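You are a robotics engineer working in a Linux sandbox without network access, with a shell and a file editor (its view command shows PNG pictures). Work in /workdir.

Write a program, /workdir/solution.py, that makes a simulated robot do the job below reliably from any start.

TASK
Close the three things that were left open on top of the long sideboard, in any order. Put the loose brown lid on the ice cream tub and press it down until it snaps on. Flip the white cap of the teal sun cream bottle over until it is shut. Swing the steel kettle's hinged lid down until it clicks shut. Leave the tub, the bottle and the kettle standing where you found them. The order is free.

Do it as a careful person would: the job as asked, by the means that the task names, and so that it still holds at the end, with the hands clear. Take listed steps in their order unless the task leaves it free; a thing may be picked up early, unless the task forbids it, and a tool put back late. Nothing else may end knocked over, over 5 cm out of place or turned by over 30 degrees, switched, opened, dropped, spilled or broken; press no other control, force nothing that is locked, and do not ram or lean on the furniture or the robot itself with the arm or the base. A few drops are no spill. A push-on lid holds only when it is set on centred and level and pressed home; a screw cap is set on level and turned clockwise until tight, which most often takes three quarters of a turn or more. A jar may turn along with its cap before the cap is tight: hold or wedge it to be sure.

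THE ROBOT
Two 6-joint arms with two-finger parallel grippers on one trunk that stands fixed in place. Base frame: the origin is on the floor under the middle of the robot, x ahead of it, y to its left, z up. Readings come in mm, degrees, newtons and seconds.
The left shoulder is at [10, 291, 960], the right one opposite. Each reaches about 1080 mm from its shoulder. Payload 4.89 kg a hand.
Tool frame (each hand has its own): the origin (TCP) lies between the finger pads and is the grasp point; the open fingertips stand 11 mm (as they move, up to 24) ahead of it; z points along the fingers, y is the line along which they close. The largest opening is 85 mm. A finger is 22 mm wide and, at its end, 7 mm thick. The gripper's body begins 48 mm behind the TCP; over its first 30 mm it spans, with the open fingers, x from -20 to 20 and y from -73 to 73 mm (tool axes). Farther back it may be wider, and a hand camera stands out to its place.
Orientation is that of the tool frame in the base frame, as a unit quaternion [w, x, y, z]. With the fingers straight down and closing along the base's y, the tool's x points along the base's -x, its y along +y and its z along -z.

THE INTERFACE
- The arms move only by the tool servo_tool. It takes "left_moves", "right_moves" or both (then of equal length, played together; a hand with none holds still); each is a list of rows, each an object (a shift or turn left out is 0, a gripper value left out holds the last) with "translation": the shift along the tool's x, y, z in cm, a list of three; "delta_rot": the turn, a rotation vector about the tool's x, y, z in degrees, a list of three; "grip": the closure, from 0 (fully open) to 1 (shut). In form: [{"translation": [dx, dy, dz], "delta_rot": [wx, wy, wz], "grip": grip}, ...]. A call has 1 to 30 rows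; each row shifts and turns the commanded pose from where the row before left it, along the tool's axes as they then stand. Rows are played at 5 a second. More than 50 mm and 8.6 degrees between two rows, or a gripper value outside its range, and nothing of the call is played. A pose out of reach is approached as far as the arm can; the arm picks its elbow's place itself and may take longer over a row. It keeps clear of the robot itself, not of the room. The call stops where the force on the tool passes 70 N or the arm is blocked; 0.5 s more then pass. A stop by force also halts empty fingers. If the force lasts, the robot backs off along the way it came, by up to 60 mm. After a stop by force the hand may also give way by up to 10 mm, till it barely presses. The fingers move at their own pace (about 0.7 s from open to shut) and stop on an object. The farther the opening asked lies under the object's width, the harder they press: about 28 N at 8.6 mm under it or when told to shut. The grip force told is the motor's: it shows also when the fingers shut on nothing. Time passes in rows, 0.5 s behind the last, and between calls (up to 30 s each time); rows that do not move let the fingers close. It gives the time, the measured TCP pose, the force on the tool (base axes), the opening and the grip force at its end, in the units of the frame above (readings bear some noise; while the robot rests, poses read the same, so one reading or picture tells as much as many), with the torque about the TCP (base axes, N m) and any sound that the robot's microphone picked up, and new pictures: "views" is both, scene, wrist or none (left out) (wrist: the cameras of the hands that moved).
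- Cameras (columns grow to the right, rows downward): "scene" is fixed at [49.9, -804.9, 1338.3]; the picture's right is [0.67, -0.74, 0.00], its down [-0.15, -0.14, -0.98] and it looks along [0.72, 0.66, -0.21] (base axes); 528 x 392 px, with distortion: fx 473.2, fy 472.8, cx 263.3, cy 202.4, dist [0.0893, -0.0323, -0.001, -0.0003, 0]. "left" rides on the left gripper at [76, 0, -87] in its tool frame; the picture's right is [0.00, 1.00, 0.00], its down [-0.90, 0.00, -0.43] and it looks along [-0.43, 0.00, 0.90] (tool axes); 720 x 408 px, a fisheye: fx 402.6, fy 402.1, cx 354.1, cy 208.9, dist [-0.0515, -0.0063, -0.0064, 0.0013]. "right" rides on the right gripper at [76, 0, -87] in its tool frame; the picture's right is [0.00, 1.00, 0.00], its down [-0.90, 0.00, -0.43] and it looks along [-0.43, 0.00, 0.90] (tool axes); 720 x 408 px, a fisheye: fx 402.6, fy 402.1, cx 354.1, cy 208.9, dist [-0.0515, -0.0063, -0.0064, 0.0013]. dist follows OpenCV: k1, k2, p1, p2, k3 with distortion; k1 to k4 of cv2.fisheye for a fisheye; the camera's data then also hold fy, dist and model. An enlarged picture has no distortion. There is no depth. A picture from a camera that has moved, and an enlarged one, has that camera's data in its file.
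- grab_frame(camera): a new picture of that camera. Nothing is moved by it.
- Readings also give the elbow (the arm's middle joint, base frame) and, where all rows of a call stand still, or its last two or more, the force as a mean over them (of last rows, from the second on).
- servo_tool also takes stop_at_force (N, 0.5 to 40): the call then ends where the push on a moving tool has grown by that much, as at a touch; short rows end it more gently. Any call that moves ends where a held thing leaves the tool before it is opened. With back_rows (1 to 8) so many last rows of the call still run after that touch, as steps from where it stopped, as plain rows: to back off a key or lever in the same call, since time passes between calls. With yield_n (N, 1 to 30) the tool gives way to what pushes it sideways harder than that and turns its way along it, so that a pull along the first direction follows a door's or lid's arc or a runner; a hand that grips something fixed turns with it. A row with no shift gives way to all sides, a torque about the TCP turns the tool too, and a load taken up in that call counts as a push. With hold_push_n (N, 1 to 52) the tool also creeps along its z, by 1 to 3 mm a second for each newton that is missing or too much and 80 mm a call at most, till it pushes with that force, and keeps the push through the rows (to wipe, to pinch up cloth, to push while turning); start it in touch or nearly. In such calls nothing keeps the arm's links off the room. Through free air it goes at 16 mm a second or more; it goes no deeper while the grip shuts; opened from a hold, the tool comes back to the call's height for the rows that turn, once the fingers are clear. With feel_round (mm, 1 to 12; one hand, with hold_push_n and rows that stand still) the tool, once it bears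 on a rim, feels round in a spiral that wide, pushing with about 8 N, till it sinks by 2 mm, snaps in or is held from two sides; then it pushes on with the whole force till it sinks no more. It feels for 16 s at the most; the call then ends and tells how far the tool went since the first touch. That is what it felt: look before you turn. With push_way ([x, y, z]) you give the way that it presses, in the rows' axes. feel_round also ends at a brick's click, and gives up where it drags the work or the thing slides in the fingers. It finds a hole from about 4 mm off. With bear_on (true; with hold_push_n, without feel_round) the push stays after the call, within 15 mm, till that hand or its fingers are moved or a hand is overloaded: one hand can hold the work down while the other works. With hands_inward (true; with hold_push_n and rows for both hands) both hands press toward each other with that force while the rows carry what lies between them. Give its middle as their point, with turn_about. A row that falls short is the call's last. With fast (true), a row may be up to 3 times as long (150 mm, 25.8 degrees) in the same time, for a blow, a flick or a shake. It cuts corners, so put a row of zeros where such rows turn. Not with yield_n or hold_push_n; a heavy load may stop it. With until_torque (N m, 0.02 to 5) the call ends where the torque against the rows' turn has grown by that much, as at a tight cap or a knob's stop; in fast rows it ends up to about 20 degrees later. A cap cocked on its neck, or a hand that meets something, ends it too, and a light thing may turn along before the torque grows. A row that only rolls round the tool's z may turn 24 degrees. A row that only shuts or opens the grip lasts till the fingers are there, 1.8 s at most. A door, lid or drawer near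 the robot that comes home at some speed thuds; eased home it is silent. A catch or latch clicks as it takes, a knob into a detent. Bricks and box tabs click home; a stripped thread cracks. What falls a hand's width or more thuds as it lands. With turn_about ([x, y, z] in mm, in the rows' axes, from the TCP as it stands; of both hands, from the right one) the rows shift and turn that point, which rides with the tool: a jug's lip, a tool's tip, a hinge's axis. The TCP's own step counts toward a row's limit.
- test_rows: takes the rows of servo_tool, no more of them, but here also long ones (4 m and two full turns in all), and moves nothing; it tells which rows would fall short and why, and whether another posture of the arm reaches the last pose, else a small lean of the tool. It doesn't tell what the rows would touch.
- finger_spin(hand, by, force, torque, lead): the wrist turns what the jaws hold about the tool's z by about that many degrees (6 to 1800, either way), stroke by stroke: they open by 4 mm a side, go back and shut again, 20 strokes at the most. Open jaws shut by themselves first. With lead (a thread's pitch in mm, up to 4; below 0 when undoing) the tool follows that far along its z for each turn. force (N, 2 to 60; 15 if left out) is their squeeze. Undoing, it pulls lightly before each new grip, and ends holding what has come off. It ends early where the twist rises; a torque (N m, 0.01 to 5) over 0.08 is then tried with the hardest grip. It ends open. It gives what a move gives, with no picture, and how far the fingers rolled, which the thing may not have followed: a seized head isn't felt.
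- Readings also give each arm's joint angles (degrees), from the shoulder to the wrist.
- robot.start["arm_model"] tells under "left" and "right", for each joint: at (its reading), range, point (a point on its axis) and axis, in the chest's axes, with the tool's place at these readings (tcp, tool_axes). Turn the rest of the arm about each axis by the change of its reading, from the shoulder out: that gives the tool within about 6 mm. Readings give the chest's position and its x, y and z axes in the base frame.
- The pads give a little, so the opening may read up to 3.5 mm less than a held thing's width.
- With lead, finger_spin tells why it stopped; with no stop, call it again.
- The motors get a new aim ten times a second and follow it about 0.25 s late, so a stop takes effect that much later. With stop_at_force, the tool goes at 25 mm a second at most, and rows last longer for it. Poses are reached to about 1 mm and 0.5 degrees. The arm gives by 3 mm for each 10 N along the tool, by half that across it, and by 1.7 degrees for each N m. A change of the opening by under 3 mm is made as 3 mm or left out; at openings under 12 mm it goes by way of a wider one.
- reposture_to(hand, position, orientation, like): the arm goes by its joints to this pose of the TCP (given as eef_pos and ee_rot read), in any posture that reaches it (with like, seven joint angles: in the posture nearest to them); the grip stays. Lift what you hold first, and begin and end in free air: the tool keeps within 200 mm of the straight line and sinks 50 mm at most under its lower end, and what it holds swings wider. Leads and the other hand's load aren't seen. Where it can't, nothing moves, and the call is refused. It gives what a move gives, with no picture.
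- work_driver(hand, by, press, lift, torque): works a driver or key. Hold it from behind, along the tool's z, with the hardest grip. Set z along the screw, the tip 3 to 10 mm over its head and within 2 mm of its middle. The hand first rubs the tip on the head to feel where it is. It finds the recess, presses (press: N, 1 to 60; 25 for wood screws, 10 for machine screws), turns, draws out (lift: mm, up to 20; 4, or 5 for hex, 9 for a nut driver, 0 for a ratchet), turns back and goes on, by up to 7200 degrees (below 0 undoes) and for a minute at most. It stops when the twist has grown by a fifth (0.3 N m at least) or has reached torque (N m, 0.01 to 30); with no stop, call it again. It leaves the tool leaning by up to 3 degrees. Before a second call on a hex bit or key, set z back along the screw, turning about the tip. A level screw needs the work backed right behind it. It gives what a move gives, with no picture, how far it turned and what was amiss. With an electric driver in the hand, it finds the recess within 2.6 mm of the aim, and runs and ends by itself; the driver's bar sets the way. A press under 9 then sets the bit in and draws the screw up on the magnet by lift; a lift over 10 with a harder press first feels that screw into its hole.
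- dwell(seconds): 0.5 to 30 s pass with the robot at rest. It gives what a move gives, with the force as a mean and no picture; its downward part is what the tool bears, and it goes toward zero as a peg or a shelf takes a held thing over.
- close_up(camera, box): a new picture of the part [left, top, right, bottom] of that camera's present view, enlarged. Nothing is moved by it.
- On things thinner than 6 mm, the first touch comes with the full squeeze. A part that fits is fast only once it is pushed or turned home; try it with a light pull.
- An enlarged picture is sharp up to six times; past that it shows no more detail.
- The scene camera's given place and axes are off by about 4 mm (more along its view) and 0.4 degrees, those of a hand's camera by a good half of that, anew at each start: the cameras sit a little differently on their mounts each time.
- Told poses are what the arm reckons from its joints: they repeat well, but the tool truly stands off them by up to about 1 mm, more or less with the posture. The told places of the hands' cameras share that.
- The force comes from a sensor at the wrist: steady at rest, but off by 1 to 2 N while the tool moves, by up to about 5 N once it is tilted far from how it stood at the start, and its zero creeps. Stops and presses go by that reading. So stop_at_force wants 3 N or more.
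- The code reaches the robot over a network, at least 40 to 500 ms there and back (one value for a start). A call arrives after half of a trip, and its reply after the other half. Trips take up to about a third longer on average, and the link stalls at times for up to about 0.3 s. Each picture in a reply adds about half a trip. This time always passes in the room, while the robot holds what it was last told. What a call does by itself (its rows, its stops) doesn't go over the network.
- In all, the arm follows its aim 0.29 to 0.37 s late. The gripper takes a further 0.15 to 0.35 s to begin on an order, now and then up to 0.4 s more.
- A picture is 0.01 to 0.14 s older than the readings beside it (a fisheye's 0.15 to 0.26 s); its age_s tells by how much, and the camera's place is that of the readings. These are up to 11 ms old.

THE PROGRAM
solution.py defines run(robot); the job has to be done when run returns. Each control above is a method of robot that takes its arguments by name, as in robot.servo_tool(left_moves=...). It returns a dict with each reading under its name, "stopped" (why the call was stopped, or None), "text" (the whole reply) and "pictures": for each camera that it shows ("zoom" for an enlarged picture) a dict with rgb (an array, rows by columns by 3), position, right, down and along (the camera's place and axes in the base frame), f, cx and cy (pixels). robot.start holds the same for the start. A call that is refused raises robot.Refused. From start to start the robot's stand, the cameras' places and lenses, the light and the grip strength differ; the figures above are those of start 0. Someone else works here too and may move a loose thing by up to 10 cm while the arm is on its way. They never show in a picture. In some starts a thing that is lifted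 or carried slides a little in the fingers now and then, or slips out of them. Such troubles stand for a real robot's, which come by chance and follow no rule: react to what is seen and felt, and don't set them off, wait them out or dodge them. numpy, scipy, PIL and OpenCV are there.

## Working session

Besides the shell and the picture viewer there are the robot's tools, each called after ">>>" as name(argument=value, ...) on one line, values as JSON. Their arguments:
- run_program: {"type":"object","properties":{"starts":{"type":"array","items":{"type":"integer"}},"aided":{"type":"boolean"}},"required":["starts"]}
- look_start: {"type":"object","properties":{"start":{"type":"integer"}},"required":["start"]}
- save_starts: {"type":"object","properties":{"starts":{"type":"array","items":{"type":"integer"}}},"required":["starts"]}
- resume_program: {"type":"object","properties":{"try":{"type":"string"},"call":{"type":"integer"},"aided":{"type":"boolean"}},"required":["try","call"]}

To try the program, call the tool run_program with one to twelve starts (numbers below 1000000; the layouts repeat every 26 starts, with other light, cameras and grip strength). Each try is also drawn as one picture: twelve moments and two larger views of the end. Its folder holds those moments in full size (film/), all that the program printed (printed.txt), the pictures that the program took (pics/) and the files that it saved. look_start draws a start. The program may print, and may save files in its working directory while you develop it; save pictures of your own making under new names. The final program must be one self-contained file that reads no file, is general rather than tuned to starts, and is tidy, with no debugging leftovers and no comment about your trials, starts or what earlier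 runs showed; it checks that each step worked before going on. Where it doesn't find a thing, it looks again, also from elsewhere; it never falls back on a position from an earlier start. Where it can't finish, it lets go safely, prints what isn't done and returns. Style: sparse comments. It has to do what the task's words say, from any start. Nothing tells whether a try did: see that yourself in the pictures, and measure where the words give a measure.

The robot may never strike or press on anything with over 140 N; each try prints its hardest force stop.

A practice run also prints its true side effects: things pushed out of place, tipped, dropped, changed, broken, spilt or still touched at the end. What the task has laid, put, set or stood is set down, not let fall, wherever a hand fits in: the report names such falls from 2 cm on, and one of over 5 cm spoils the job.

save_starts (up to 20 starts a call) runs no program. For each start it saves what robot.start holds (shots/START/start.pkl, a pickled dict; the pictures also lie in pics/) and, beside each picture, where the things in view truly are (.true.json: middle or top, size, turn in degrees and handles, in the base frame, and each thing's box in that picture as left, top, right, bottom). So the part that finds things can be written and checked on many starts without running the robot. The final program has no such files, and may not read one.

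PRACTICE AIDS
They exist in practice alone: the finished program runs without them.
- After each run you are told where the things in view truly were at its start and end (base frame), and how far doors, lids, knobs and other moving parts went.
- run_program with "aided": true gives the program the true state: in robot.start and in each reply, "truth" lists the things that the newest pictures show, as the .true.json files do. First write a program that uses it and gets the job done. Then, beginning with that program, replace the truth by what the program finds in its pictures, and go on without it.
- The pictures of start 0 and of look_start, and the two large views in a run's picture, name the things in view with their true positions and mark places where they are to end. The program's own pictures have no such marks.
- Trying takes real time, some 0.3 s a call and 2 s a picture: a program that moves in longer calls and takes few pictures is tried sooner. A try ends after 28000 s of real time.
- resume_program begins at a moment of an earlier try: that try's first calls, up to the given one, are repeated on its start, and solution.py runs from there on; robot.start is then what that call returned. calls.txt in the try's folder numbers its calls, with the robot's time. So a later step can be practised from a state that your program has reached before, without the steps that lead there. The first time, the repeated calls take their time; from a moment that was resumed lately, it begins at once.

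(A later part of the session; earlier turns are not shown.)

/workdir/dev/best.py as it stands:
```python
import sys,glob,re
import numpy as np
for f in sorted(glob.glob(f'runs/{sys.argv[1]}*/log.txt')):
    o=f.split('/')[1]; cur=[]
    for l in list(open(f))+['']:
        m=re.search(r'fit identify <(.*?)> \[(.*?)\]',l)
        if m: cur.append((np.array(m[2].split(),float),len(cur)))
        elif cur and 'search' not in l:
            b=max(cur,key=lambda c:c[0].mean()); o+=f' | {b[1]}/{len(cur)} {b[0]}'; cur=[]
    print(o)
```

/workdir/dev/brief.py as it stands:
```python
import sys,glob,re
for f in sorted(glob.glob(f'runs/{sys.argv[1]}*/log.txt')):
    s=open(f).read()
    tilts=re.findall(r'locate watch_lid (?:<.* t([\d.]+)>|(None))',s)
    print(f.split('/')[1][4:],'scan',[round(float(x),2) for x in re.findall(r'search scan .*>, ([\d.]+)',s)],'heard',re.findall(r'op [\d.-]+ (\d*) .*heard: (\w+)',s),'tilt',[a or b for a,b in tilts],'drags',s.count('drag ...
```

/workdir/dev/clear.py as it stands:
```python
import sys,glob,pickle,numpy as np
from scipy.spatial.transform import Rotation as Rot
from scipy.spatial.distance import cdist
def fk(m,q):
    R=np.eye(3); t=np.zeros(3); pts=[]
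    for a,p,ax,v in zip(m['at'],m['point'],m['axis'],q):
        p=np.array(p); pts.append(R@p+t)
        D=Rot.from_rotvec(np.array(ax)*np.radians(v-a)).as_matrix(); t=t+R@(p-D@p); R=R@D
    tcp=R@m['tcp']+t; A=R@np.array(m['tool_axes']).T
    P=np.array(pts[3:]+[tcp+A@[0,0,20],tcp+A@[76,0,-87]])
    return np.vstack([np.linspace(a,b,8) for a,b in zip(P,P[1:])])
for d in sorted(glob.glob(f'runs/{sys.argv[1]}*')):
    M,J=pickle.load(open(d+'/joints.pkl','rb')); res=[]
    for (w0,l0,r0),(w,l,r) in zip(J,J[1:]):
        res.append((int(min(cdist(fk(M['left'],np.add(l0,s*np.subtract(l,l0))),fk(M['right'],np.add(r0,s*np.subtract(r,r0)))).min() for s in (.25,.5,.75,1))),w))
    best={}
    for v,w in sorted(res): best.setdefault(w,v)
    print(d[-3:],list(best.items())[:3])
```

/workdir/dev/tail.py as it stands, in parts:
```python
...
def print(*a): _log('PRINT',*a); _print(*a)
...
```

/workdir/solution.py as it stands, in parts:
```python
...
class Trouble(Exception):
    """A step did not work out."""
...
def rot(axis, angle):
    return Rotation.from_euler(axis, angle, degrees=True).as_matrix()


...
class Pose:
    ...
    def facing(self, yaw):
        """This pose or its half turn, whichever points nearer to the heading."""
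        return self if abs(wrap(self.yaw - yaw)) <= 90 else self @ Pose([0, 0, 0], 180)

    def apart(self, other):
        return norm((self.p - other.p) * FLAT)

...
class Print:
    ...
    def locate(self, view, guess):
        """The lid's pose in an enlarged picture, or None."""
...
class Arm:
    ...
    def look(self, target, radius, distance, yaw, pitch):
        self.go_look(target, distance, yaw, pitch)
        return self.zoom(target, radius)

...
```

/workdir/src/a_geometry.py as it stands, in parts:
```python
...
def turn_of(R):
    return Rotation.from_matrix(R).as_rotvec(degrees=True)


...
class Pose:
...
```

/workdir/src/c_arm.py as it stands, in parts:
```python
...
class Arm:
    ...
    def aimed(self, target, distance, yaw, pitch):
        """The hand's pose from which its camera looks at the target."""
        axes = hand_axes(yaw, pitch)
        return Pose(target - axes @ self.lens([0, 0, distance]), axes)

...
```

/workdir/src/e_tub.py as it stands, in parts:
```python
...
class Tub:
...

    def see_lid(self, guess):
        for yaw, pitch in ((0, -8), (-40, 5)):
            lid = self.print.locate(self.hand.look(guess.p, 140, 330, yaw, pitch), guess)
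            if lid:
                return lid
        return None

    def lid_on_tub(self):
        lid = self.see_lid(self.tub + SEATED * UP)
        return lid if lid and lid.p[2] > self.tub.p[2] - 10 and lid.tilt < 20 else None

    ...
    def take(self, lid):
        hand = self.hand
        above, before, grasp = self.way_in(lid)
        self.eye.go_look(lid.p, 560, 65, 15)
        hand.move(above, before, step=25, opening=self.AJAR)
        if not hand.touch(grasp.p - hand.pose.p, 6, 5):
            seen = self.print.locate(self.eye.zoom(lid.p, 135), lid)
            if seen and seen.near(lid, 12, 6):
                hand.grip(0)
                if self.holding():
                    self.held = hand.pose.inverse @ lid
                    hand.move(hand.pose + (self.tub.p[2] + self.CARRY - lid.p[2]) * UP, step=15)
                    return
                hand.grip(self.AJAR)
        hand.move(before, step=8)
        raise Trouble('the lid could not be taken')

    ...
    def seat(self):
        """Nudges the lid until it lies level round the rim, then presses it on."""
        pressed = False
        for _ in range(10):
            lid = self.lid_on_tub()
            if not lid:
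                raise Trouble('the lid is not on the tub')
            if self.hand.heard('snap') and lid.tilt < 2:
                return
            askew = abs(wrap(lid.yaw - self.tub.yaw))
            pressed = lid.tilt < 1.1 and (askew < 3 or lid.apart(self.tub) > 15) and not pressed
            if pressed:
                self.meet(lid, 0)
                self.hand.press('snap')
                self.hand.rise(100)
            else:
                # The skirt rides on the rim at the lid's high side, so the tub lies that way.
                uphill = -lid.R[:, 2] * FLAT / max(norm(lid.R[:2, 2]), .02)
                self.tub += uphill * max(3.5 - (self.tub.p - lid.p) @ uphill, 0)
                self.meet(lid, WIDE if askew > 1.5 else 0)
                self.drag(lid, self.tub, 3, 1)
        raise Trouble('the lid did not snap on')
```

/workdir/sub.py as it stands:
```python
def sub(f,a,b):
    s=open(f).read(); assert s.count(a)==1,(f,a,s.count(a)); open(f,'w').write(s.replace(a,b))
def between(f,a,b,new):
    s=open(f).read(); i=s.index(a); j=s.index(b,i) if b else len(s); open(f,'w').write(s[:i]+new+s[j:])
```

>>> run_program(starts=[227,233,234,224,212,213,214,215,216,217,218,219])

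```text
start 227: the program ran to its end; ended at 272 s after 158 calls; force stops 0; side effects: none; picture: runs/025_start227/film.png
truly, at the start (base frame, mm): ice cream tub middle [687.0, 294.0, 839.0], turned -85.0 degrees; flip cap middle [707.0, 146.0, 948.0], turned to 130.0 degrees (shut 0.0, open 130.0); kettle lid middle [865.0, -228.0, 1069.0], turned to 81.8 degrees (shut 0.0, open 82.0)
truly, at the end (base frame, mm): ice cream tub middle [687.0, 294.0, 839.0], turned -85.0 degrees; flip cap middle [680.0, 143.0, 938.0], turned to -0.0 degrees (shut 0.0, open 130.0); kettle lid middle [870.0, -277.0, 1012.0], turned to -0.0 degrees (shut 0.0, open 82.0); lid middle [687.0, 294.0, 883.0], turned 96.0 degrees
truly, parts that move: flip cap turns from 0 (shut) to 130 (open) degrees: 130 at the start, -0 to 130 on the way, -0 at the end; kettle lid turns from 0 (shut) to 82 (open) degrees: 81.8 at the start, -0 to 81.8 on the way, -0 at the end; kettle switch turns from 0 (shut) to 14 (open) degrees: 0 at the start, 0 to 0 on the way, 0 at the end; china drawer slides from 0 (shut) to 303 (open) mm: 0 at the start, 0 to 0 on the way, 0 at the end
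All three are closed.

start 233: the program ran to its end; ended at 292 s after 166 calls; force stops 0; side effects: none; picture: runs/025_start233/film.png
truly, at the start (base frame, mm): ice cream tub middle [729.0, 293.0, 839.0], turned -85.0 degrees; flip cap middle [748.0, 144.0, 948.0], turned to 130.0 degrees (shut 0.0, open 130.0); kettle lid middle [905.0, -231.0, 1069.0], turned to 81.8 degrees (shut 0.0, open 82.0)
truly, at the end (base frame, mm): ice cream tub middle [730.0, 293.0, 839.0], turned -85.0 degrees; flip cap middle [722.0, 142.0, 938.0], turned to -0.0 degrees (shut 0.0, open 130.0); kettle lid middle [909.0, -280.0, 1012.0], turned to -0.0 degrees (shut 0.0, open 82.0)
truly, parts that move: flip cap turns from 0 (shut) to 130 (open) degrees: 130 at the start, -0 to 130 on the way, -0 at the end; kettle lid turns from 0 (shut) to 82 (open) degrees: 81.8 at the start, -0 to 81.8 on the way, -0 at the end; kettle switch turns from 0 (shut) to 14 (open) degrees: 0 at the start, 0 to 0 on the way, 0 at the end; china drawer slides from 0 (shut) to 303 (open) mm: 0 at the start, 0 to 0 on the way, 0 at the end
All three are closed.

start 234: the program ran to its end; ended at 263 s after 157 calls; force stops 0; side effects: none; picture: runs/025_start234/film.png
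truly, at the start (base frame, mm): ice cream tub middle [791.0, 83.0, 839.0], turned -97.0 degrees; flip cap middle [779.0, -67.0, 948.0], turned to 130.0 degrees (shut 0.0, open 130.0); kettle lid middle [855.0, -466.0, 1069.0], turned to 81.8 degrees (shut 0.0, open 82.0)
truly, at the end (base frame, mm): ice cream tub middle [792.0, 82.0, 839.0], turned -97.0 degrees; flip cap middle [753.0, -64.0, 938.0], turned to -0.0 degrees (shut 0.0, open 130.0); kettle lid middle [849.0, -515.0, 1012.0], turned to -0.0 degrees (shut 0.0, open 82.0)
truly, parts that move: flip cap turns from 0 (shut) to 130 (open) degrees: 130 at the start, -0 to 130 on the way, -0 at the end; kettle lid turns from 0 (shut) to 82 (open) degrees: 81.8 at the start, -0 to 81.8 on the way, -0 at the end; kettle switch turns from 0 (shut) to 14 (open) degrees: 0 at the start, 0 to 0 on the way, 0 at the end; china drawer slides from 0 (shut) to 303 (open) mm: 0 at the start, 0 to 0 on the way, 0 at the end
All three are closed.

start 224: the program ran to its end; ended at 293 s after 160 calls; force stops 0; side effects: none; picture: runs/025_start224/film.png
truly, at the start (base frame, mm): ice cream tub middle [711.0, 116.0, 839.0], turned -96.0 degrees; flip cap middle [702.0, -34.0, 948.0], turned to 130.0 degrees (shut 0.0, open 130.0); kettle lid middle [786.0, -432.0, 1069.0], turned to 81.8 degrees (shut 0.0, open 82.0); sun cream bottle middle [676.0, -32.0, 866.0], turned -96.0 degrees
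truly, at the end (base frame, mm): ice cream tub middle [712.0, 115.0, 839.0], turned -96.0 degrees; flip cap middle [676.0, -32.0, 938.0], turned to -0.0 degrees (shut 0.0, open 130.0); kettle lid middle [781.0, -481.0, 1012.0], turned to -0.0 degrees (shut 0.0, open 82.0)
truly, parts that move: flip cap turns from 0 (shut) to 130 (open) degrees: 130 at the start, -0 to 130 on the way, -0 at the end; kettle lid turns from 0 (shut) to 82 (open) degrees: 81.8 at the start, -0 to 81.8 on the way, -0 at the end; kettle switch turns from 0 (shut) to 14 (open) degrees: 0 at the start, 0 to 0 on the way, 0 at the end; china drawer slides from 0 (shut) to 303 (open) mm: 0 at the start, 0 to 0 on the way, 0 at the end
All three are closed.

start 212: the program ran to its end; ended at 310 s after 157 calls; force stops 0; side effects: none; picture: runs/025_start212/film.png
truly, at the start (base frame, mm): ice cream tub middle [764.0, 87.0, 839.0], turned -97.0 degrees; flip cap middle [753.0, -63.0, 948.0], turned to 130.0 degrees (shut 0.0, open 130.0); kettle lid middle [831.0, -461.0, 1069.0], turned to 81.8 degrees (shut 0.0, open 82.0)
truly, at the end (base frame, mm): ice cream tub middle [764.0, 87.0, 839.0], turned -97.0 degrees; flip cap middle [726.0, -60.0, 938.0], turned to -0.0 degrees (shut 0.0, open 130.0); kettle lid middle [825.0, -511.0, 1012.0], turned to -0.0 degrees (shut 0.0, open 82.0)
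truly, parts that move: flip cap turns from 0 (shut) to 130 (open) degrees: 130 at the start, -0 to 130 on the way, -0 at the end; kettle lid turns from 0 (shut) to 82 (open) degrees: 81.8 at the start, -0 to 81.8 on the way, -0 at the end; kettle switch turns from 0 (shut) to 14 (open) degrees: 0 at the start, 0 to 0 on the way, 0 at the end; china drawer slides from 0 (shut) to 303 (open) mm: 0 at the start, 0 to 0 on the way, 0 at the end
All three are closed.

start 213: the program ran to its end; ended at 254 s after 159 calls; force stops 0; side effects: none; picture: runs/025_start213/film.png
truly, at the start (base frame, mm): ice cream tub middle [734.0, 247.0, 839.0], turned -87.0 degrees; flip cap middle [747.0, 98.0, 948.0], turned to 130.0 degrees (shut 0.0, open 130.0); kettle lid middle [890.0, -282.0, 1069.0], turned to 81.8 degrees (shut 0.0, open 82.0)
truly, at the end (base frame, mm): ice cream tub middle [734.0, 247.0, 839.0], turned -87.0 degrees; flip cap middle [721.0, 96.0, 938.0], turned to -0.0 degrees (shut 0.0, open 130.0); kettle lid middle [892.0, -332.0, 1012.0], turned to -0.0 degrees (shut 0.0, open 82.0)
truly, parts that move: flip cap turns from 0 (shut) to 130 (open) degrees: 130 at the start, -0 to 130 on the way, -0 at the end; kettle lid turns from 0 (shut) to 82 (open) degrees: 81.8 at the start, -0 to 81.8 on the way, -0 at the end; kettle switch turns from 0 (shut) to 14 (open) degrees: 0 at the start, 0 to 0 on the way, 0 at the end; china drawer slides from 0 (shut) to 303 (open) mm: 0 at the start, 0 to 0 on the way, 0 at the end
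All three are closed.

start 214: the program ran to its end; ended at 275 s after 170 calls; force stops 0; side effects: none; picture: runs/025_start214/film.png
truly, at the start (base frame, mm): ice cream tub middle [772.0, 163.0, 839.0], turned -91.0 degrees; flip cap middle [775.0, 13.0, 948.0], turned to 130.0 degrees (shut 0.0, open 130.0); kettle lid middle [889.0, -377.0, 1069.0], turned to 81.8 degrees (shut 0.0, open 82.0)
truly, at the end (base frame, mm): ice cream tub middle [772.0, 162.0, 839.0], turned -91.0 degrees; flip cap middle [748.0, 13.0, 938.0], turned to -0.0 degrees (shut 0.0, open 130.0); kettle lid middle [887.0, -427.0, 1012.0], turned to -0.0 degrees (shut 0.0, open 82.0)
truly, parts that move: flip cap turns from 0 (shut) to 130 (open) degrees: 130 at the start, -0 to 130 on the way, -0 at the end; kettle lid turns from 0 (shut) to 82 (open) degrees: 81.8 at the start, -0 to 81.8 on the way, -0 at the end; kettle switch turns from 0 (shut) to 14 (open) degrees: 0 at the start, 0 to 0 on the way, 0 at the end; china drawer slides from 0 (shut) to 303 (open) mm: 0 at the start, 0 to 0 on the way, 0 at the end
All three are closed.

start 215: the program ran to its end; ended at 257 s after 157 calls; force stops 0; side effects: none; picture: runs/025_start215/film.png
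truly, at the start (base frame, mm): ice cream tub middle [714.0, 176.0, 839.0], turned -90.0 degrees; flip cap middle [720.0, 26.0, 948.0], turned to 130.0 degrees (shut 0.0, open 130.0); kettle lid middle [844.0, -361.0, 1069.0], turned to 81.8 degrees (shut 0.0, open 82.0)
truly, at the end (base frame, mm): ice cream tub middle [714.0, 176.0, 839.0], turned -90.0 degrees; flip cap middle [694.0, 26.0, 938.0], turned to -0.0 degrees (shut 0.0, open 130.0); kettle lid middle [844.0, -410.0, 1012.0], turned to -0.0 degrees (shut 0.0, open 82.0)
truly, parts that move: flip cap turns from 0 (shut) to 130 (open) degrees: 130 at the start, -0 to 130 on the way, -0 at the end; kettle lid turns from 0 (shut) to 82 (open) degrees: 81.8 at the start, -0 to 81.8 on the way, -0 at the end; kettle switch turns from 0 (shut) to 14 (open) degrees: 0 at the start, 0 to 0 on the way, 0 at the end; china drawer slides from 0 (shut) to 303 (open) mm: 0 at the start, 0 to 0 on the way, 0 at the end
All three are closed.

start 216: the program ran to its end; ended at 296 s after 159 calls; force stops 0; side effects: none; picture: runs/025_start216/film.png
truly, at the start (base frame, mm): ice cream tub middle [735.0, 218.0, 839.0], turned -89.0 degrees; flip cap middle [742.0, 68.0, 948.0], turned to 130.0 degrees (shut 0.0, open 130.0); kettle lid middle [869.0, -317.0, 1069.0], turned to 81.8 degrees (shut 0.0, open 82.0)
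truly, at the end (base frame, mm): ice cream tub middle [735.0, 218.0, 839.0], turned -89.0 degrees; flip cap middle [715.0, 68.0, 938.0], turned to 0.0 degrees (shut 0.0, open 130.0); kettle lid middle [870.0, -367.0, 1012.0], turned to -0.0 degrees (shut 0.0, open 82.0)
truly, parts that move: flip cap turns from 0 (shut) to 130 (open) degrees: 130 at the start, 0 to 130 on the way, 0 at the end; kettle lid turns from 0 (shut) to 82 (open) degrees: 81.8 at the start, -0 to 81.8 on the way, -0 at the end; kettle switch turns from 0 (shut) to 14 (open) degrees: 0 at the start, 0 to 0 on the way, 0 at the end; china drawer slides from 0 (shut) to 303 (open) mm: 0 at the start, 0 to 0 on the way, 0 at the end
All three are closed.

start 217: the program ran to its end; ended at 305 s after 169 calls; force stops 0; side effects: none; picture: runs/025_start217/film.png
truly, at the start (base frame, mm): ice cream tub middle [761.0, 216.0, 839.0], turned -88.0 degrees; flip cap middle [772.0, 66.0, 948.0], turned to 130.0 degrees (shut 0.0, open 130.0); kettle lid middle [908.0, -316.0, 1069.0], turned to 81.8 degrees (shut 0.0, open 82.0)
truly, at the end (base frame, mm): ice cream tub middle [761.0, 216.0, 839.0], turned -88.0 degrees; flip cap middle [745.0, 66.0, 938.0], turned to -0.0 degrees (shut 0.0, open 130.0); kettle lid middle [910.0, -366.0, 1012.0], turned to -0.0 degrees (shut 0.0, open 82.0)
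truly, parts that move: flip cap turns from 0 (shut) to 130 (open) degrees: 130 at the start, -0 to 130 on the way, -0 at the end; kettle lid turns from 0 (shut) to 82 (open) degrees: 81.8 at the start, -0 to 81.8 on the way, -0 at the end; kettle switch turns from 0 (shut) to 14 (open) degrees: 0 at the start, 0 to 0 on the way, 0 at the end; china drawer slides from 0 (shut) to 303 (open) mm: 0 at the start, 0 to 0 on the way, 0 at the end
All three are closed.

start 218: the program ran to its end; ended at 342 s after 194 calls; force stops 0; side effects: none; picture: runs/025_start218/film.png
truly, at the start (base frame, mm): ice cream tub middle [756.0, 180.0, 839.0], turned -91.0 degrees; flip cap middle [759.0, 30.0, 948.0], turned to 130.0 degrees (shut 0.0, open 130.0); kettle lid middle [876.0, -359.0, 1069.0], turned to 81.8 degrees (shut 0.0, open 82.0)
truly, at the end (base frame, mm): ice cream tub middle [756.0, 180.0, 839.0], turned -91.0 degrees; flip cap middle [733.0, 30.0, 938.0], turned to -0.0 degrees (shut 0.0, open 130.0); kettle lid middle [875.0, -409.0, 1012.0], turned to -0.0 degrees (shut 0.0, open 82.0)
truly, parts that move: flip cap turns from 0 (shut) to 130 (open) degrees: 130 at the start, -0 to 130 on the way, -0 at the end; kettle lid turns from 0 (shut) to 82 (open) degrees: 81.8 at the start, -0 to 81.8 on the way, -0 at the end; kettle switch turns from 0 (shut) to 14 (open) degrees: 0 at the start, 0 to 0 on the way, 0 at the end; china drawer slides from 0 (shut) to 303 (open) mm: 0 at the start, 0 to 0 on the way, 0 at the end
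All three are closed.

start 219: the program ran to its end; ended at 273 s after 160 calls; force stops 0; side effects: none; picture: runs/025_start219/film.png
truly, at the start (base frame, mm): ice cream tub middle [714.0, 163.0, 839.0], turned -93.0 degrees; flip cap middle [710.0, 13.0, 948.0], turned to 130.0 degrees (shut 0.0, open 130.0); kettle lid middle [810.0, -380.0, 1069.0], turned to 81.8 degrees (shut 0.0, open 82.0)
truly, at the end (base frame, mm): ice cream tub middle [713.0, 160.0, 839.0], turned -94.0 degrees; flip cap middle [684.0, 15.0, 938.0], turned to -0.0 degrees (shut 0.0, open 130.0); kettle lid middle [807.0, -430.0, 1012.0], turned to -0.0 degrees (shut 0.0, open 82.0)
truly, parts that move: flip cap turns from 0 (shut) to 130 (open) degrees: 130 at the start, -0 to 130 on the way, -0 at the end; kettle lid turns from 0 (shut) to 82 (open) degrees: 81.8 at the start, -0 to 81.8 on the way, -0 at the end; kettle switch turns from 0 (shut) to 14 (open) degrees: 0 at the start, 0 to 0 on the way, 0 at the end; china drawer slides from 0 (shut) to 303 (open) mm: 0 at the start, 0 to 0 on the way, 0 at the end
All three are closed.
```

```bash
cd /workdir; python3 dev/clear.py 025 | tr -d "'" | cut -c1-170;  python3 dev/brief.py 025 | tr -d "'" | sed 's/, /,/g;s/,click//g'; grep 'locate see_lid\|fit watch_tub\|fit find ' runs/025_start218/log.txt | cut -c1-70;  grep 'seat/drag l' runs/025_start218/log.txt | cut -c1-70
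```

```text
212 [(carry/take/move, 221), (carry/bring_over/go_look/move, 228), (carry/bring_over/bring/move, 252)]
213 [(carry/take/move, 179), (carry/bring_over/go_look/move, 189), (carry/take/go_look/move, 217)]
214 [(carry/take/move, 204), (carry/bring_over/go_look/move, 212), (carry/bring_over/bring/move, 254)]
215 [(carry/take/move, 200), (carry/bring_over/go_look/move, 208), (carry/bring_over/bring/move, 236)]
216 [(carry/take/move, 190), (carry/bring_over/go_look/move, 199), (carry/take/go_look/move, 237)]
217 [(carry/take/move, 185), (carry/bring_over/go_look/move, 194), (carry/bring_over/bring/move, 238)]
218 [(carry/take/move, 194), (carry/bring_over/go_look/move, 203), (carry/bring_over/bring/move, 232)]
219 [(carry/take/move, 207), (carry/bring_over/go_look/move, 214), (carry/bring_over/bring/move, 256)]
224 [(carry/take/move, 225), (carry/bring_over/go_look/move, 231), (carry/bring_over/bring/move, 266)]
227 [(carry/take/move, 163), (carry/take/go_look/move, 173), (carry/bring_over/go_look/move, 174)]
233 [(carry/take/move, 159), (carry/bring_over/go_look/move, 172), (carry/take/go_look/move, 187)]
234 [(carry/take/move, 220), (carry/bring_over/go_look/move, 227), (carry/bring_over/bring/move, 254)]
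start212 scan [1.38,1.75,1.46,1.66] heard [(10),(15),(27,snap)] tilt [1.5,0.3,1.4] drags 1 seen [0.1,0.2,0.2]
start213 scan [1.49,1.78,1.35,1.69] heard [(15),(10),(20,snap)] tilt [1.2,0.1,1.5,1.6] drags 1 seen [0.0,0.2,0.2]
start214 scan [1.46,1.81,1.5,1.69] heard [(20),(15),(27,snap)] tilt [16.2,3.6,1.4] drags 2 seen [0.1,0.1,0.3,0.3]
start215 scan [1.38,1.74,1.39,1.69] heard [(15),(10),(20,snap)] tilt [1.5,0.2,1.6] drags 1 seen [0.0,0.7,0.7]
start216 scan [1.46,1.7,1.38,1.69] heard [(15),(10),(35,snap)] tilt [12.7,0.3,1.0] drags 1 seen [0.1,0.1,0.1]
start217 scan [1.47,1.79,1.37,1.68] heard [(15),(15),(35,snap)] tilt [15.0,0.5,1.2] drags 2 seen [0.0,0.0,0.5,0.6]
start218 scan [1.45,1.79,1.49,1.68] heard [(20),(15),(20,snap)] tilt [1.0,1.5,1.5] drags 5 seen [0.1,0.0,1.1,1.1,1.1,1.1,1.1]
start219 scan [1.37,1.65,1.44,1.69] heard [(20),(10),(35,snap)] tilt [16.7,0.7,1.1] drags 1 seen [0.1,0.0,0.0]
start224 scan [1.33,1.69,1.4,1.67] heard [(20),(10),(35,snap)] tilt [15.2,3.7,1.6] drags 1 seen [0.0,0.5,0.5]
start227 scan [1.47,1.64,1.27,1.57] heard [(15),(10),(27,snap)] tilt [1.5,0.8,1.2] drags 1 seen [0.0,0.1,0.1]
start233 scan [1.34,1.74,1.29,1.7] heard [(15),(10),(27,snap)] tilt [0.6,0.5,1.3] drags 2 seen [0.1,0.1,0.3,0.3]
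start234 scan [1.43,1.77,1.36,1.68] heard [(15),(15),(27,snap)] tilt [6.6,0.4,1.9] drags 1 seen [0.0,0.2,0.2]
    fit find <754.2 181.2 883.0 y88.5 t0.0> [0.91] [ 0.06  1.1  -1.97]
    fit find <756.7 350.7 797.7 y-1.3 t0.0> [0.86] [ 0.2  -0.21  1.27]
    locate see_lid <680.4 352.6 797.7 y-0.9 t0.1> 
    locate see_lid <669.9 352.0 797.8 y-0.9 t0.0> 
    fit watch_tub <754.3 180.8 885.2 y-90.8 t0.0> [0.91] [ 0. -0.  0.]
    locate see_lid <755.0 181.8 888.4 y-91.6 t1.1> 
    locate see_lid <754.2 181.9 888.0 y-91.4 t1.1> 
    locate see_lid <754.3 182.1 888.0 y-91.4 t1.1> 
    locate see_lid <754.3 182.0 888.0 y-91.2 t1.1> 
    locate see_lid <754.9 181.9 887.0 y-91.2 t1.1> 
159 seat/drag l t276 [755.1, 182.2, 912.6] F [-0.5, 0.2, 3.5] op 0.0 3
160 seat/drag l t278 [751.8, 181.5, 912.6] F [-0.3, 0.4, 2.8] op 0.0 3
168 seat/drag l t293 [754.5, 181.9, 912.7] F [0.1, 0.2, 3.4] op 0.0 3 
169 seat/drag l t295 [751.0, 181.2, 912.5] F [1.6, 0.8, 3.6] op 0.0 3 
177 seat/drag l t310 [755.3, 181.7, 912.6] F [-0.4, 0.3, 4.2] op 0.0 3
178 seat/drag l t312 [751.4, 180.3, 912.6] F [0.3, 0.3, 3.3] op 0.0 3 
```

```bash
cd /workdir; cat > dev/t16.py <<'E'
import sys; sys.argv=['','none']
exec(open('dev/clear.py').read())
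exec(''.join(open(f).read() for f in sorted(glob.glob('/workdir/src/*.py'))))
def tool(m,q):
    R=np.eye(3); t=np.zeros(3)
    for a,p,ax,v in zip(m['at'],m['point'],m['axis'],q):
        p=np.array(p); D=Rot.from_rotvec(np.array(ax)*np.radians(v-a)).as_matrix(); t=t+R@(p-D@p); R=R@D
    return Pose(R@m['tcp']+t+[0,0,960],R@np.array(m['tool_axes']).T)
A=Arm.__new__(Arm); A.lens=Pose([76,0,-87],np.c_[[0,1,0],[-.9,0,-.43],[-.43,0,.9]])
for s,lid in ((233,[629,456,799]),(227,[587,456,799]),(234,[729,262,799])):
    M,J=pickle.load(open(f'runs/025_start{s}/joints.pkl','rb'))
    T=[j for j in J if 'take' in j[0]]; print(s,tool(M['right'],T[0][2]).p.round())
    for d,y,p in ((560,65,15),(560,72,15),(560,72,22),(600,72,20),(600,78,22)):
        g=A.aimed(np.array(lid,float),d,y,p)
        r=least_squares(lambda q:np.r_[tool(M['right'],q).p-g.p,5*turn_of(g.R.T@tool(M['right'],q).R),q[2]],T[0][2])
        D=[cdist(fk(M['left'],j[1]),fk(M['right'],r.x)) for j in T]
        print('  ',d,y,p,g.p.round(),r.x[3].round(),[(int(x.min()),*(np.array(np.unravel_index(x.argmin(),x.shape))//8).tolist()) for x in D])
E
python3 dev/t16.py
```

```text
233 [ 517.  211. 1159.]
   560 65 15 [ 516.  214. 1159.] 52.0 [(185, 3, 3), (229, 0, 3), (219, 0, 3), (219, 0, 3), (159, 1, 3)]
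   560 72 15 [ 546.  202. 1159.] 49.0 [(194, 3, 3), (259, 0, 3), (249, 0, 3), (249, 0, 3), (185, 1, 3)]
   560 72 22 [ 534.  162. 1124.] 72.0 [(205, 3, 3), (275, 0, 3), (264, 0, 3), (263, 0, 3), (172, 1, 3)]
   600 72 20 [ 528.  146. 1162.] 67.0 [(239, 3, 3), (285, 0, 3), (278, 0, 3), (278, 0, 3), (192, 1, 3)]
   600 78 22 [ 559.  125. 1151.] 69.0 [(250, 3, 3), (319, 0, 3), (311, 0, 3), (311, 0, 3), (219, 1, 3)]
227 [ 476.  214. 1160.]
   560 65 15 [ 474.  214. 1159.] 58.0 [(172, 2, 3), (211, 0, 3), (206, 0, 3), (206, 0, 3), (161, 1, 3)]
   560 72 15 [ 504.  202. 1159.] 56.0 [(193, 3, 3), (241, 0, 3), (235, 0, 3), (234, 0, 3), (188, 1, 3)]
   560 72 22 [ 492.  162. 1124.] 77.0 [(204, 3, 3), (259, 0, 3), (255, 0, 3), (255, 0, 3), (176, 1, 3)]
   600 72 20 [ 486.  146. 1162.] 73.0 [(232, 2, 3), (269, 0, 3), (267, 0, 3), (266, 0, 3), (195, 1, 3)]
   600 78 22 [ 517.  125. 1151.] 75.0 [(249, 3, 3), (303, 0, 3), (299, 0, 3), (299, 0, 3), (223, 1, 3)]
234 [ 620.   20. 1160.]
   560 65 15 [ 616.   20. 1159.] 67.0 [(350, 3, 3), (334, 0, 3), (314, 1, 3), (316, 1, 3), (217, 1, 3)]
   560 72 15 [ 646.    8. 1159.] 62.0 [(363, 3, 3), (362, 0, 3), (335, 1, 3), (336, 1, 3), (246, 2, 3)]
   560 72 22 [ 634.  -32. 1124.] 79.0 [(387, 3, 3), (348, 1, 3), (318, 1, 3), (319, 1, 3), (245, 2, 3)]
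   600 72 20 [ 628.  -48. 1162.] 75.0 [(414, 3, 3), (376, 1, 3), (349, 1, 3), (350, 1, 3), (262, 1, 3)]
   600 78 22 [ 659.  -69. 1151.] 73.0 [(432, 3, 3), (397, 1, 3), (367, 1, 3), (369, 1, 3), (293, 1, 3)]
```

```bash
cd /workdir; cat > ed.py <<'E'
from sub import *
f='src/e_tub.py'
sub(f,"lid.p, 560, 65, 15","lid.p, 590, 75, 20")
sub(f,"""        for _ in range(10):
            lid = self.lid_on_tub()""","""        for tries in range(8):
            lid = self.lid_on_tub()""")
sub(f,"""            pressed = lid.tilt < 1.1 and (askew < 3 or lid.apart(self.tub) > 15) and not pressed
""","""            level = lid.tilt < min(1.1 + .3 * tries, 2)
            pressed = level and (askew < 3 or lid.apart(self.tub) > 15) and not pressed
""")
between(f,"    def see_lid(","    def lid_on_tub(",'''    def see_lid(self, guess):
        """Looks along the lid first, as when its print was learnt: that gives its tilt best."""
        along = guess.facing(-45).yaw
        for yaw, pitch in ((np.clip(along, -100, 30), -8), (-40, 5)):
            lid = self.print.locate(self.hand.look(guess.p, 140, 330, yaw, pitch), guess)
            if lid:
                return lid
        return None

''')
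E
python3 ed.py; cat src/*.py dev/tail.py > solution.py; rm -rf runs/0{21,23,24}*/log.pkl
```

```text
(no output)
```

>>> run_program(starts=[218,215,1020,1033,1039,1040,1056,2345,34567,456789])

```text
start 218: the program ran to its end; ended at 277 s after 158 calls; force stops 0; side effects: none; picture: runs/026_start218/film.png
truly, at the start (base frame, mm): ice cream tub middle [756.0, 180.0, 839.0], turned -91.0 degrees; flip cap middle [759.0, 30.0, 948.0], turned to 130.0 degrees (shut 0.0, open 130.0); kettle lid middle [876.0, -359.0, 1069.0], turned to 81.8 degrees (shut 0.0, open 82.0)
truly, at the end (base frame, mm): ice cream tub middle [756.0, 180.0, 839.0], turned -91.0 degrees; flip cap middle [733.0, 30.0, 938.0], turned to -0.0 degrees (shut 0.0, open 130.0); kettle lid middle [875.0, -409.0, 1012.0], turned to -0.0 degrees (shut 0.0, open 82.0)
truly, parts that move: flip cap turns from 0 (shut) to 130 (open) degrees: 130 at the start, -0 to 130 on the way, -0 at the end; kettle lid turns from 0 (shut) to 82 (open) degrees: 81.8 at the start, -0 to 81.8 on the way, -0 at the end; kettle switch turns from 0 (shut) to 14 (open) degrees: 0 at the start, 0 to 0 on the way, 0 at the end; china drawer slides from 0 (shut) to 303 (open) mm: 0 at the start, 0 to 0 on the way, 0 at the end
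All three are closed.

start 215: the program ran to its end; ended at 260 s after 157 calls; force stops 0; side effects: none; picture: runs/026_start215/film.png
truly, at the start (base frame, mm): ice cream tub middle [714.0, 176.0, 839.0], turned -90.0 degrees; flip cap middle [720.0, 26.0, 948.0], turned to 130.0 degrees (shut 0.0, open 130.0); kettle lid middle [844.0, -361.0, 1069.0], turned to 81.8 degrees (shut 0.0, open 82.0)
truly, at the end (base frame, mm): ice cream tub middle [716.0, 174.0, 839.0], turned -89.0 degrees; flip cap middle [694.0, 26.0, 938.0], turned to -0.0 degrees (shut 0.0, open 130.0); kettle lid middle [844.0, -410.0, 1012.0], turned to -0.0 degrees (shut 0.0, open 82.0)
truly, parts that move: flip cap turns from 0 (shut) to 130 (open) degrees: 130 at the start, -0 to 130 on the way, -0 at the end; kettle lid turns from 0 (shut) to 82 (open) degrees: 81.8 at the start, -0 to 81.8 on the way, -0 at the end; kettle switch turns from 0 (shut) to 14 (open) degrees: 0 at the start, 0 to 0 on the way, 0 at the end; china drawer slides from 0 (shut) to 303 (open) mm: 0 at the start, 0 to 0 on the way, 0 at the end
All three are closed.

start 1020: the program ran to its end; ended at 272 s after 159 calls; force stops 0; side effects: none; picture: runs/026_start1020/film.png
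truly, at the start (base frame, mm): ice cream tub middle [772.0, 163.0, 839.0], turned -91.0 degrees; flip cap middle [775.0, 13.0, 948.0], turned to 130.0 degrees (shut 0.0, open 130.0); kettle lid middle [889.0, -377.0, 1069.0], turned to 81.8 degrees (shut 0.0, open 82.0)
truly, at the end (base frame, mm): ice cream tub middle [773.0, 163.0, 839.0], turned -91.0 degrees; flip cap middle [748.0, 13.0, 938.0], turned to -0.0 degrees (shut 0.0, open 130.0); kettle lid middle [887.0, -427.0, 1012.0], turned to -0.0 degrees (shut 0.0, open 82.0)
truly, parts that move: flip cap turns from 0 (shut) to 130 (open) degrees: 130 at the start, -0 to 130 on the way, -0 at the end; kettle lid turns from 0 (shut) to 82 (open) degrees: 81.8 at the start, -0 to 81.8 on the way, -0 at the end; kettle switch turns from 0 (shut) to 14 (open) degrees: 0 at the start, 0 to 0 on the way, 0 at the end; china drawer slides from 0 (shut) to 303 (open) mm: 0 at the start, 0 to 0 on the way, 0 at the end
All three are closed.

start 1033: the program ran to its end; ended at 258 s after 156 calls; force stops 0; side effects: none; picture: runs/026_start1033/film.png
truly, at the start (base frame, mm): ice cream tub middle [687.0, 294.0, 839.0], turned -85.0 degrees; flip cap middle [707.0, 146.0, 948.0], turned to 130.0 degrees (shut 0.0, open 130.0); kettle lid middle [865.0, -228.0, 1069.0], turned to 81.8 degrees (shut 0.0, open 82.0)
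truly, at the end (base frame, mm): ice cream tub middle [687.0, 295.0, 839.0], turned -85.0 degrees; flip cap middle [680.0, 143.0, 938.0], turned to -0.0 degrees (shut 0.0, open 130.0); kettle lid middle [870.0, -278.0, 1012.0], turned to -0.0 degrees (shut 0.0, open 82.0); lid middle [687.0, 295.0, 883.0], turned 95.0 degrees
truly, parts that move: flip cap turns from 0 (shut) to 130 (open) degrees: 130 at the start, -0 to 130 on the way, -0 at the end; kettle lid turns from 0 (shut) to 82 (open) degrees: 81.8 at the start, -0 to 81.8 on the way, -0 at the end; kettle switch turns from 0 (shut) to 14 (open) degrees: 0 at the start, 0 to 0 on the way, 0 at the end; china drawer slides from 0 (shut) to 303 (open) mm: 0 at the start, 0 to 0 on the way, 0 at the end
All three are closed.

start 1039: the program ran to its end; ended at 278 s after 167 calls; force stops 0; side effects: none; picture: runs/026_start1039/film.png
truly, at the start (base frame, mm): ice cream tub middle [729.0, 293.0, 839.0], turned -85.0 degrees; flip cap middle [748.0, 144.0, 948.0], turned to 130.0 degrees (shut 0.0, open 130.0); kettle lid middle [905.0, -231.0, 1069.0], turned to 81.8 degrees (shut 0.0, open 82.0)
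truly, at the end (base frame, mm): ice cream tub middle [729.0, 293.0, 839.0], turned -85.0 degrees; flip cap middle [722.0, 142.0, 938.0], turned to -0.0 degrees (shut 0.0, open 130.0); kettle lid middle [909.0, -280.0, 1012.0], turned to -0.0 degrees (shut 0.0, open 82.0)
truly, parts that move: flip cap turns from 0 (shut) to 130 (open) degrees: 130 at the start, -0 to 130 on the way, -0 at the end; kettle lid turns from 0 (shut) to 82 (open) degrees: 81.8 at the start, -0 to 81.8 on the way, -0 at the end; kettle switch turns from 0 (shut) to 14 (open) degrees: 0 at the start, 0 to 0 on the way, 0 at the end; china drawer slides from 0 (shut) to 303 (open) mm: 0 at the start, 0 to 0 on the way, 0 at the end
All three are closed.

start 1040: the program ran to its end; ended at 295 s after 161 calls; force stops 0; side effects: none; picture: runs/026_start1040/film.png
truly, at the start (base frame, mm): ice cream tub middle [791.0, 83.0, 839.0], turned -97.0 degrees; flip cap middle [779.0, -67.0, 948.0], turned to 130.0 degrees (shut 0.0, open 130.0); kettle lid middle [855.0, -466.0, 1069.0], turned to 81.8 degrees (shut 0.0, open 82.0)
truly, at the end (base frame, mm): ice cream tub middle [791.0, 82.0, 839.0], turned -97.0 degrees; flip cap middle [753.0, -64.0, 938.0], turned to -0.0 degrees (shut 0.0, open 130.0); kettle lid middle [850.0, -515.0, 1012.0], turned to -0.0 degrees (shut 0.0, open 82.0)
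truly, parts that move: flip cap turns from 0 (shut) to 130 (open) degrees: 130 at the start, -0 to 130 on the way, -0 at the end; kettle lid turns from 0 (shut) to 82 (open) degrees: 81.8 at the start, -0 to 81.8 on the way, -0 at the end; kettle switch turns from 0 (shut) to 14 (open) degrees: 0 at the start, 0 to 0 on the way, 0 at the end; china drawer slides from 0 (shut) to 303 (open) mm: 0 at the start, 0 to 0 on the way, 0 at the end
All three are closed.

start 1056: the program ran to its end; ended at 308 s after 157 calls; force stops 0; side effects: none; picture: runs/026_start1056/film.png
truly, at the start (base frame, mm): ice cream tub middle [711.0, 116.0, 839.0], turned -96.0 degrees; flip cap middle [702.0, -34.0, 948.0], turned to 130.0 degrees (shut 0.0, open 130.0); kettle lid middle [786.0, -432.0, 1069.0], turned to 81.8 degrees (shut 0.0, open 82.0)
truly, at the end (base frame, mm): ice cream tub middle [711.0, 115.0, 839.0], turned -96.0 degrees; flip cap middle [676.0, -32.0, 938.0], turned to 0.0 degrees (shut 0.0, open 130.0); kettle lid middle [781.0, -481.0, 1012.0], turned to -0.0 degrees (shut 0.0, open 82.0)
truly, parts that move: flip cap turns from 0 (shut) to 130 (open) degrees: 130 at the start, 0 to 130 on the way, 0 at the end; kettle lid turns from 0 (shut) to 82 (open) degrees: 81.8 at the start, -0 to 81.8 on the way, -0 at the end; kettle switch turns from 0 (shut) to 14 (open) degrees: 0 at the start, 0 to 0 on the way, 0 at the end; china drawer slides from 0 (shut) to 303 (open) mm: 0 at the start, 0 to 0 on the way, 0 at the end
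All three are closed.

start 2345: the program ran to its end; ended at 277 s after 174 calls; force stops 0; side effects: none; picture: runs/026_start2345/film.png
truly, at the start (base frame, mm): ice cream tub middle [734.0, 247.0, 839.0], turned -87.0 degrees; flip cap middle [747.0, 98.0, 948.0], turned to 130.0 degrees (shut 0.0, open 130.0); kettle lid middle [890.0, -282.0, 1069.0], turned to 81.8 degrees (shut 0.0, open 82.0)
truly, at the end (base frame, mm): ice cream tub middle [734.0, 247.0, 839.0], turned -87.0 degrees; flip cap middle [721.0, 96.0, 938.0], turned to -0.0 degrees (shut 0.0, open 130.0); kettle lid middle [892.0, -332.0, 1012.0], turned to -0.0 degrees (shut 0.0, open 82.0)
truly, parts that move: flip cap turns from 0 (shut) to 130 (open) degrees: 130 at the start, -0 to 130 on the way, -0 at the end; kettle lid turns from 0 (shut) to 82 (open) degrees: 81.8 at the start, -0 to 81.8 on the way, -0 at the end; kettle switch turns from 0 (shut) to 14 (open) degrees: 0 at the start, 0 to 0 on the way, 0 at the end; china drawer slides from 0 (shut) to 303 (open) mm: 0 at the start, 0 to 0 on the way, 0 at the end
All three are closed.

start 34567: the program ran to its end; ended at 274 s after 169 calls; force stops 0; side effects: none; picture: runs/026_start34567/film.png
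truly, at the start (base frame, mm): ice cream tub middle [743.0, 148.0, 839.0], turned -93.0 degrees; flip cap middle [741.0, -2.0, 948.0], turned to 130.0 degrees (shut 0.0, open 130.0); kettle lid middle [843.0, -395.0, 1069.0], turned to 81.8 degrees (shut 0.0, open 82.0)
truly, at the end (base frame, mm): ice cream tub middle [743.0, 148.0, 839.0], turned -93.0 degrees; flip cap middle [714.0, -1.0, 938.0], turned to -0.0 degrees (shut 0.0, open 130.0); kettle lid middle [840.0, -445.0, 1012.0], turned to -0.0 degrees (shut 0.0, open 82.0)
truly, parts that move: flip cap turns from 0 (shut) to 130 (open) degrees: 130 at the start, -0 to 130 on the way, -0 at the end; kettle lid turns from 0 (shut) to 82 (open) degrees: 81.8 at the start, -0 to 81.8 on the way, -0 at the end; kettle switch turns from 0 (shut) to 14 (open) degrees: 0 at the start, 0 to 0 on the way, 0 at the end; china drawer slides from 0 (shut) to 303 (open) mm: 0 at the start, 0 to 0 on the way, 0 at the end
All three are closed.

start 456789: the program ran to its end; ended at 273 s after 161 calls; force stops 0; side effects: none; picture: runs/026_start456789/film.png
truly, at the start (base frame, mm): ice cream tub middle [743.0, 238.0, 839.0], turned -90.0 degrees; flip cap middle [750.0, 88.0, 948.0], turned to 130.0 degrees (shut 0.0, open 130.0); kettle lid middle [874.0, -298.0, 1069.0], turned to 81.8 degrees (shut 0.0, open 82.0)
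truly, at the end (base frame, mm): ice cream tub middle [744.0, 238.0, 839.0], turned -90.0 degrees; flip cap middle [723.0, 88.0, 938.0], turned to -0.0 degrees (shut 0.0, open 130.0); kettle lid middle [874.0, -348.0, 1012.0], turned to -0.0 degrees (shut 0.0, open 82.0)
truly, parts that move: flip cap turns from 0 (shut) to 130 (open) degrees: 130 at the start, -0 to 130 on the way, -0 at the end; kettle lid turns from 0 (shut) to 82 (open) degrees: 81.8 at the start, -0 to 81.8 on the way, -0 at the end; kettle switch turns from 0 (shut) to 14 (open) degrees: 0 at the start, 0 to 0 on the way, 0 at the end; china drawer slides from 0 (shut) to 303 (open) mm: 0 at the start, 0 to 0 on the way, 0 at the end
All three are closed.
```

```bash
cd /workdir; python3 dev/clear.py 026 | tr -d "'" | cut -d')' -f1 | tr '\n' ' '; echo;  python3 dev/brief.py 026 | tr -d "'" | sed 's/, /,/g;s/,click//g'; python3 dev/best.py 026 | cut -c10-; grep -h 'locate take' runs/026*/log.txt | sed 's/.*\( t[0-9.]*\)>/\1/' | tr -d '\n'; echo; grep -h 'fit find \|fit watch_tub\|fit bring_over' runs/02[256]*/log.txt | sed 's/ *fit \([a-z_]*\) .*> \[\([0-9. ]*\)\].*/\1 \2/' | sort | awk '{if($1!=p){print; n=1}else if(n<2){print;n++}; p=$1}'; grep -h 'fit still_there' runs/02[256]*/log.txt | sed 's/.*<[0-9.]* [-0-9.]* \([0-9]\).*> \[\([0-9.]*\).*/\1 \2/' | sort | awk '{if($1!=p){print; n=1}else if(n<2){print;n++}; p=$1}'; grep -h 'search find_edge' runs/02[256]*/log.txt | sed 's/.*>, //' | sort | head -2
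```

```text
020 [(carry/bring_over/go_look/move, 235 033 [(carry/bring_over/go_look/move, 206 039 [(carry/bring_over/go_look/move, 204 040 [(carry/bring_over/go_look/move, 256 056 [(carry/bring_over/go_look/move, 255 215 [(carry/bring_over/go_look/move, 237 218 [(carry/bring_over/go_look/move, 232 345 [(carry/bring_over/go_look/move, 220 567 [(carry/bring_over/go_look/move, 238 789 [(carry/bring_over/go_look/move, 221 
start1020 scan [1.43,1.78,1.45,1.66] heard [(10),(15),(35,snap)] tilt [1.2,0.4,1.5] drags 1 seen [0.0,0.2,0.1]
start1033 scan [1.39,1.73,1.23,1.7] heard [(15),(10),(27,snap)] tilt [1.5,0.4,1.2] drags 1 seen [0.0,0.2,0.2]
start1039 scan [1.39,1.71,1.21,1.7] heard [(20),(15),(20,snap)] tilt [1.1,0.1,1.7] drags 2 seen [0.0,0.0,0.2,0.2]
start1040 scan [1.48,1.76,1.5,1.68] heard [(20),(15),(20,snap)] tilt [2.4,0.1,1.4,1.4] drags 1 seen [0.1,0.1,0.1]
start1056 scan [1.34,1.67,1.43,1.65] heard [(15),(10),(27,snap)] tilt [1.2,0.5,1.3] drags 1 seen [0.0,0.1,0.1]
start215 scan [1.38,1.74,1.38,1.68] heard [(15),(10),(20,snap)] tilt [1.4,0.2,1.5] drags 1 seen [0.0,0.1,0.1]
start218 scan [1.46,1.82,1.5,1.68] heard [(20),(15),(20,snap)] tilt [1.1,1.6,1.6] drags 1 seen [0.1,0.4,0.4]
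start2345 scan [1.5,1.77,1.42,1.69] heard [(15),(15),(27,snap)] tilt [1.1,0.4,1.6,1.9,1.3,1.3,1.7,1.4] drags 1 seen [0.0,0.2,0.1]
start34567 scan [1.4,1.71,1.47,1.69] heard [(15),(10),(27,snap)] tilt [1.3,0.4,1.6,1.6] drags 2 seen [0.1,1.8,0.0,0.0]
start456789 scan [1.4,1.73,1.32,1.69] heard [(20),(20),(35,snap)] tilt [1.2,0.5,1.3] drags 1 seen [0.0,0.1,0.1]
1020 | 3/6 [0.58 0.65 0.19] | 1/13 [0.45 0.57 0.18] | 0/12 [0.82 0.97 0.67] | 1/13 [0.91 0.91 0.64]
1033 | 4/6 [0.62 0.61 0.21] | 1/13 [0.44 0.42 0.2 ] | 11/12 [0.84 0.96 0.7 ] | 1/13 [0.92 0.92 0.67]
1039 | 2/6 [0.64 0.56 0.16] | 1/13 [0.43 0.43 0.2 ] | 11/12 [0.84 0.94 0.7 ] | 1/13 [0.95 0.95 0.64]
1040 | 2/6 [0.63 0.51 0.21] | 1/13 [0.46 0.61 0.21] | 1/12 [0.78 0.93 0.7 ] | 1/13 [0.93 0.93 0.67]
1056 | 3/6 [0.6  0.58 0.19] | 1/13 [0.45 0.57 0.2 ] | 0/12 [0.8  0.93 0.67] | 1/13 [0.92 0.92 0.65]
215 | 3/6 [0.53 0.61 0.18] | 1/13 [0.44 0.48 0.18] | 0/12 [0.83 0.94 0.69] | 1/13 [0.89 0.89 0.68]
218 | 4/6 [0.59 0.68 0.18] | 1/13 [0.46 0.54 0.15] | 0/12 [0.85 0.96 0.66] | 1/13 [0.92 0.92 0.65]
2345 | 0/6 [0.6  0.61 0.17] | 1/13 [0.46 0.55 0.18] | 11/12 [0.84 0.94 0.66] | 1/13 [0.92 0.92 0.68]
34567 | 4/6 [0.61 0.64 0.2 ] | 1/13 [0.45 0.55 0.19] | 10/12 [0.86 0.95 0.69] | 1/13 [0.93 0.93 0.68]
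456789 | 0/6 [0.55 0.66 0.18] | 1/13 [0.44 0.56 0.19] | 11/12 [0.87 0.97 0.66] | 1/13 [0.94 0.94 0.67]
 t0.1  t0.1  t0.0  t0.1  t0.1  t0.3  t0.3  t0.1  t0.2  t0.2 
bring_over 0.5
bring_over 0.51
find 0.8
find 0.84
watch_tub 0.87
watch_tub 0.88
1 0.38
1 0.42
9 0.59
9 0.66
1.49989914894104) 
1.7097980976104736) 
```

```bash
cd /workdir; cat > dev/scen3.py <<'E'

def _once(cls,name,f):
    old=getattr(cls,name)
    def g(self,*a,**k):
        setattr(cls,name,old); return f(self,old,*a,**k)
    setattr(cls,name,g)
_run2=run
def run(robot):
    rng=np.random.default_rng(int(robot.start['pictures']['left']['rgb'].sum()))
    def off(self,old):
        r=old(self); a=rng.uniform(0,360); d=rng.uniform(15,70)*rot('z',a)[:,0]
        if isinstance(self,Kettle): d[0]=-abs(d[0]); d[1]=max(d[1],-30)
        self.hinge=self.hinge+d; _print('offset',d.round()); return r
    def fail(self,old,*a): raise Trouble('forced')
    _once(Kettle,'find',off); _once(Bottle,'find',off); _once(Tub,'set_down',fail)
    _run2(robot)
E
cat src/*.py dev/tail.py dev/scen3.py > solution.py
```

```text
(no output)
```

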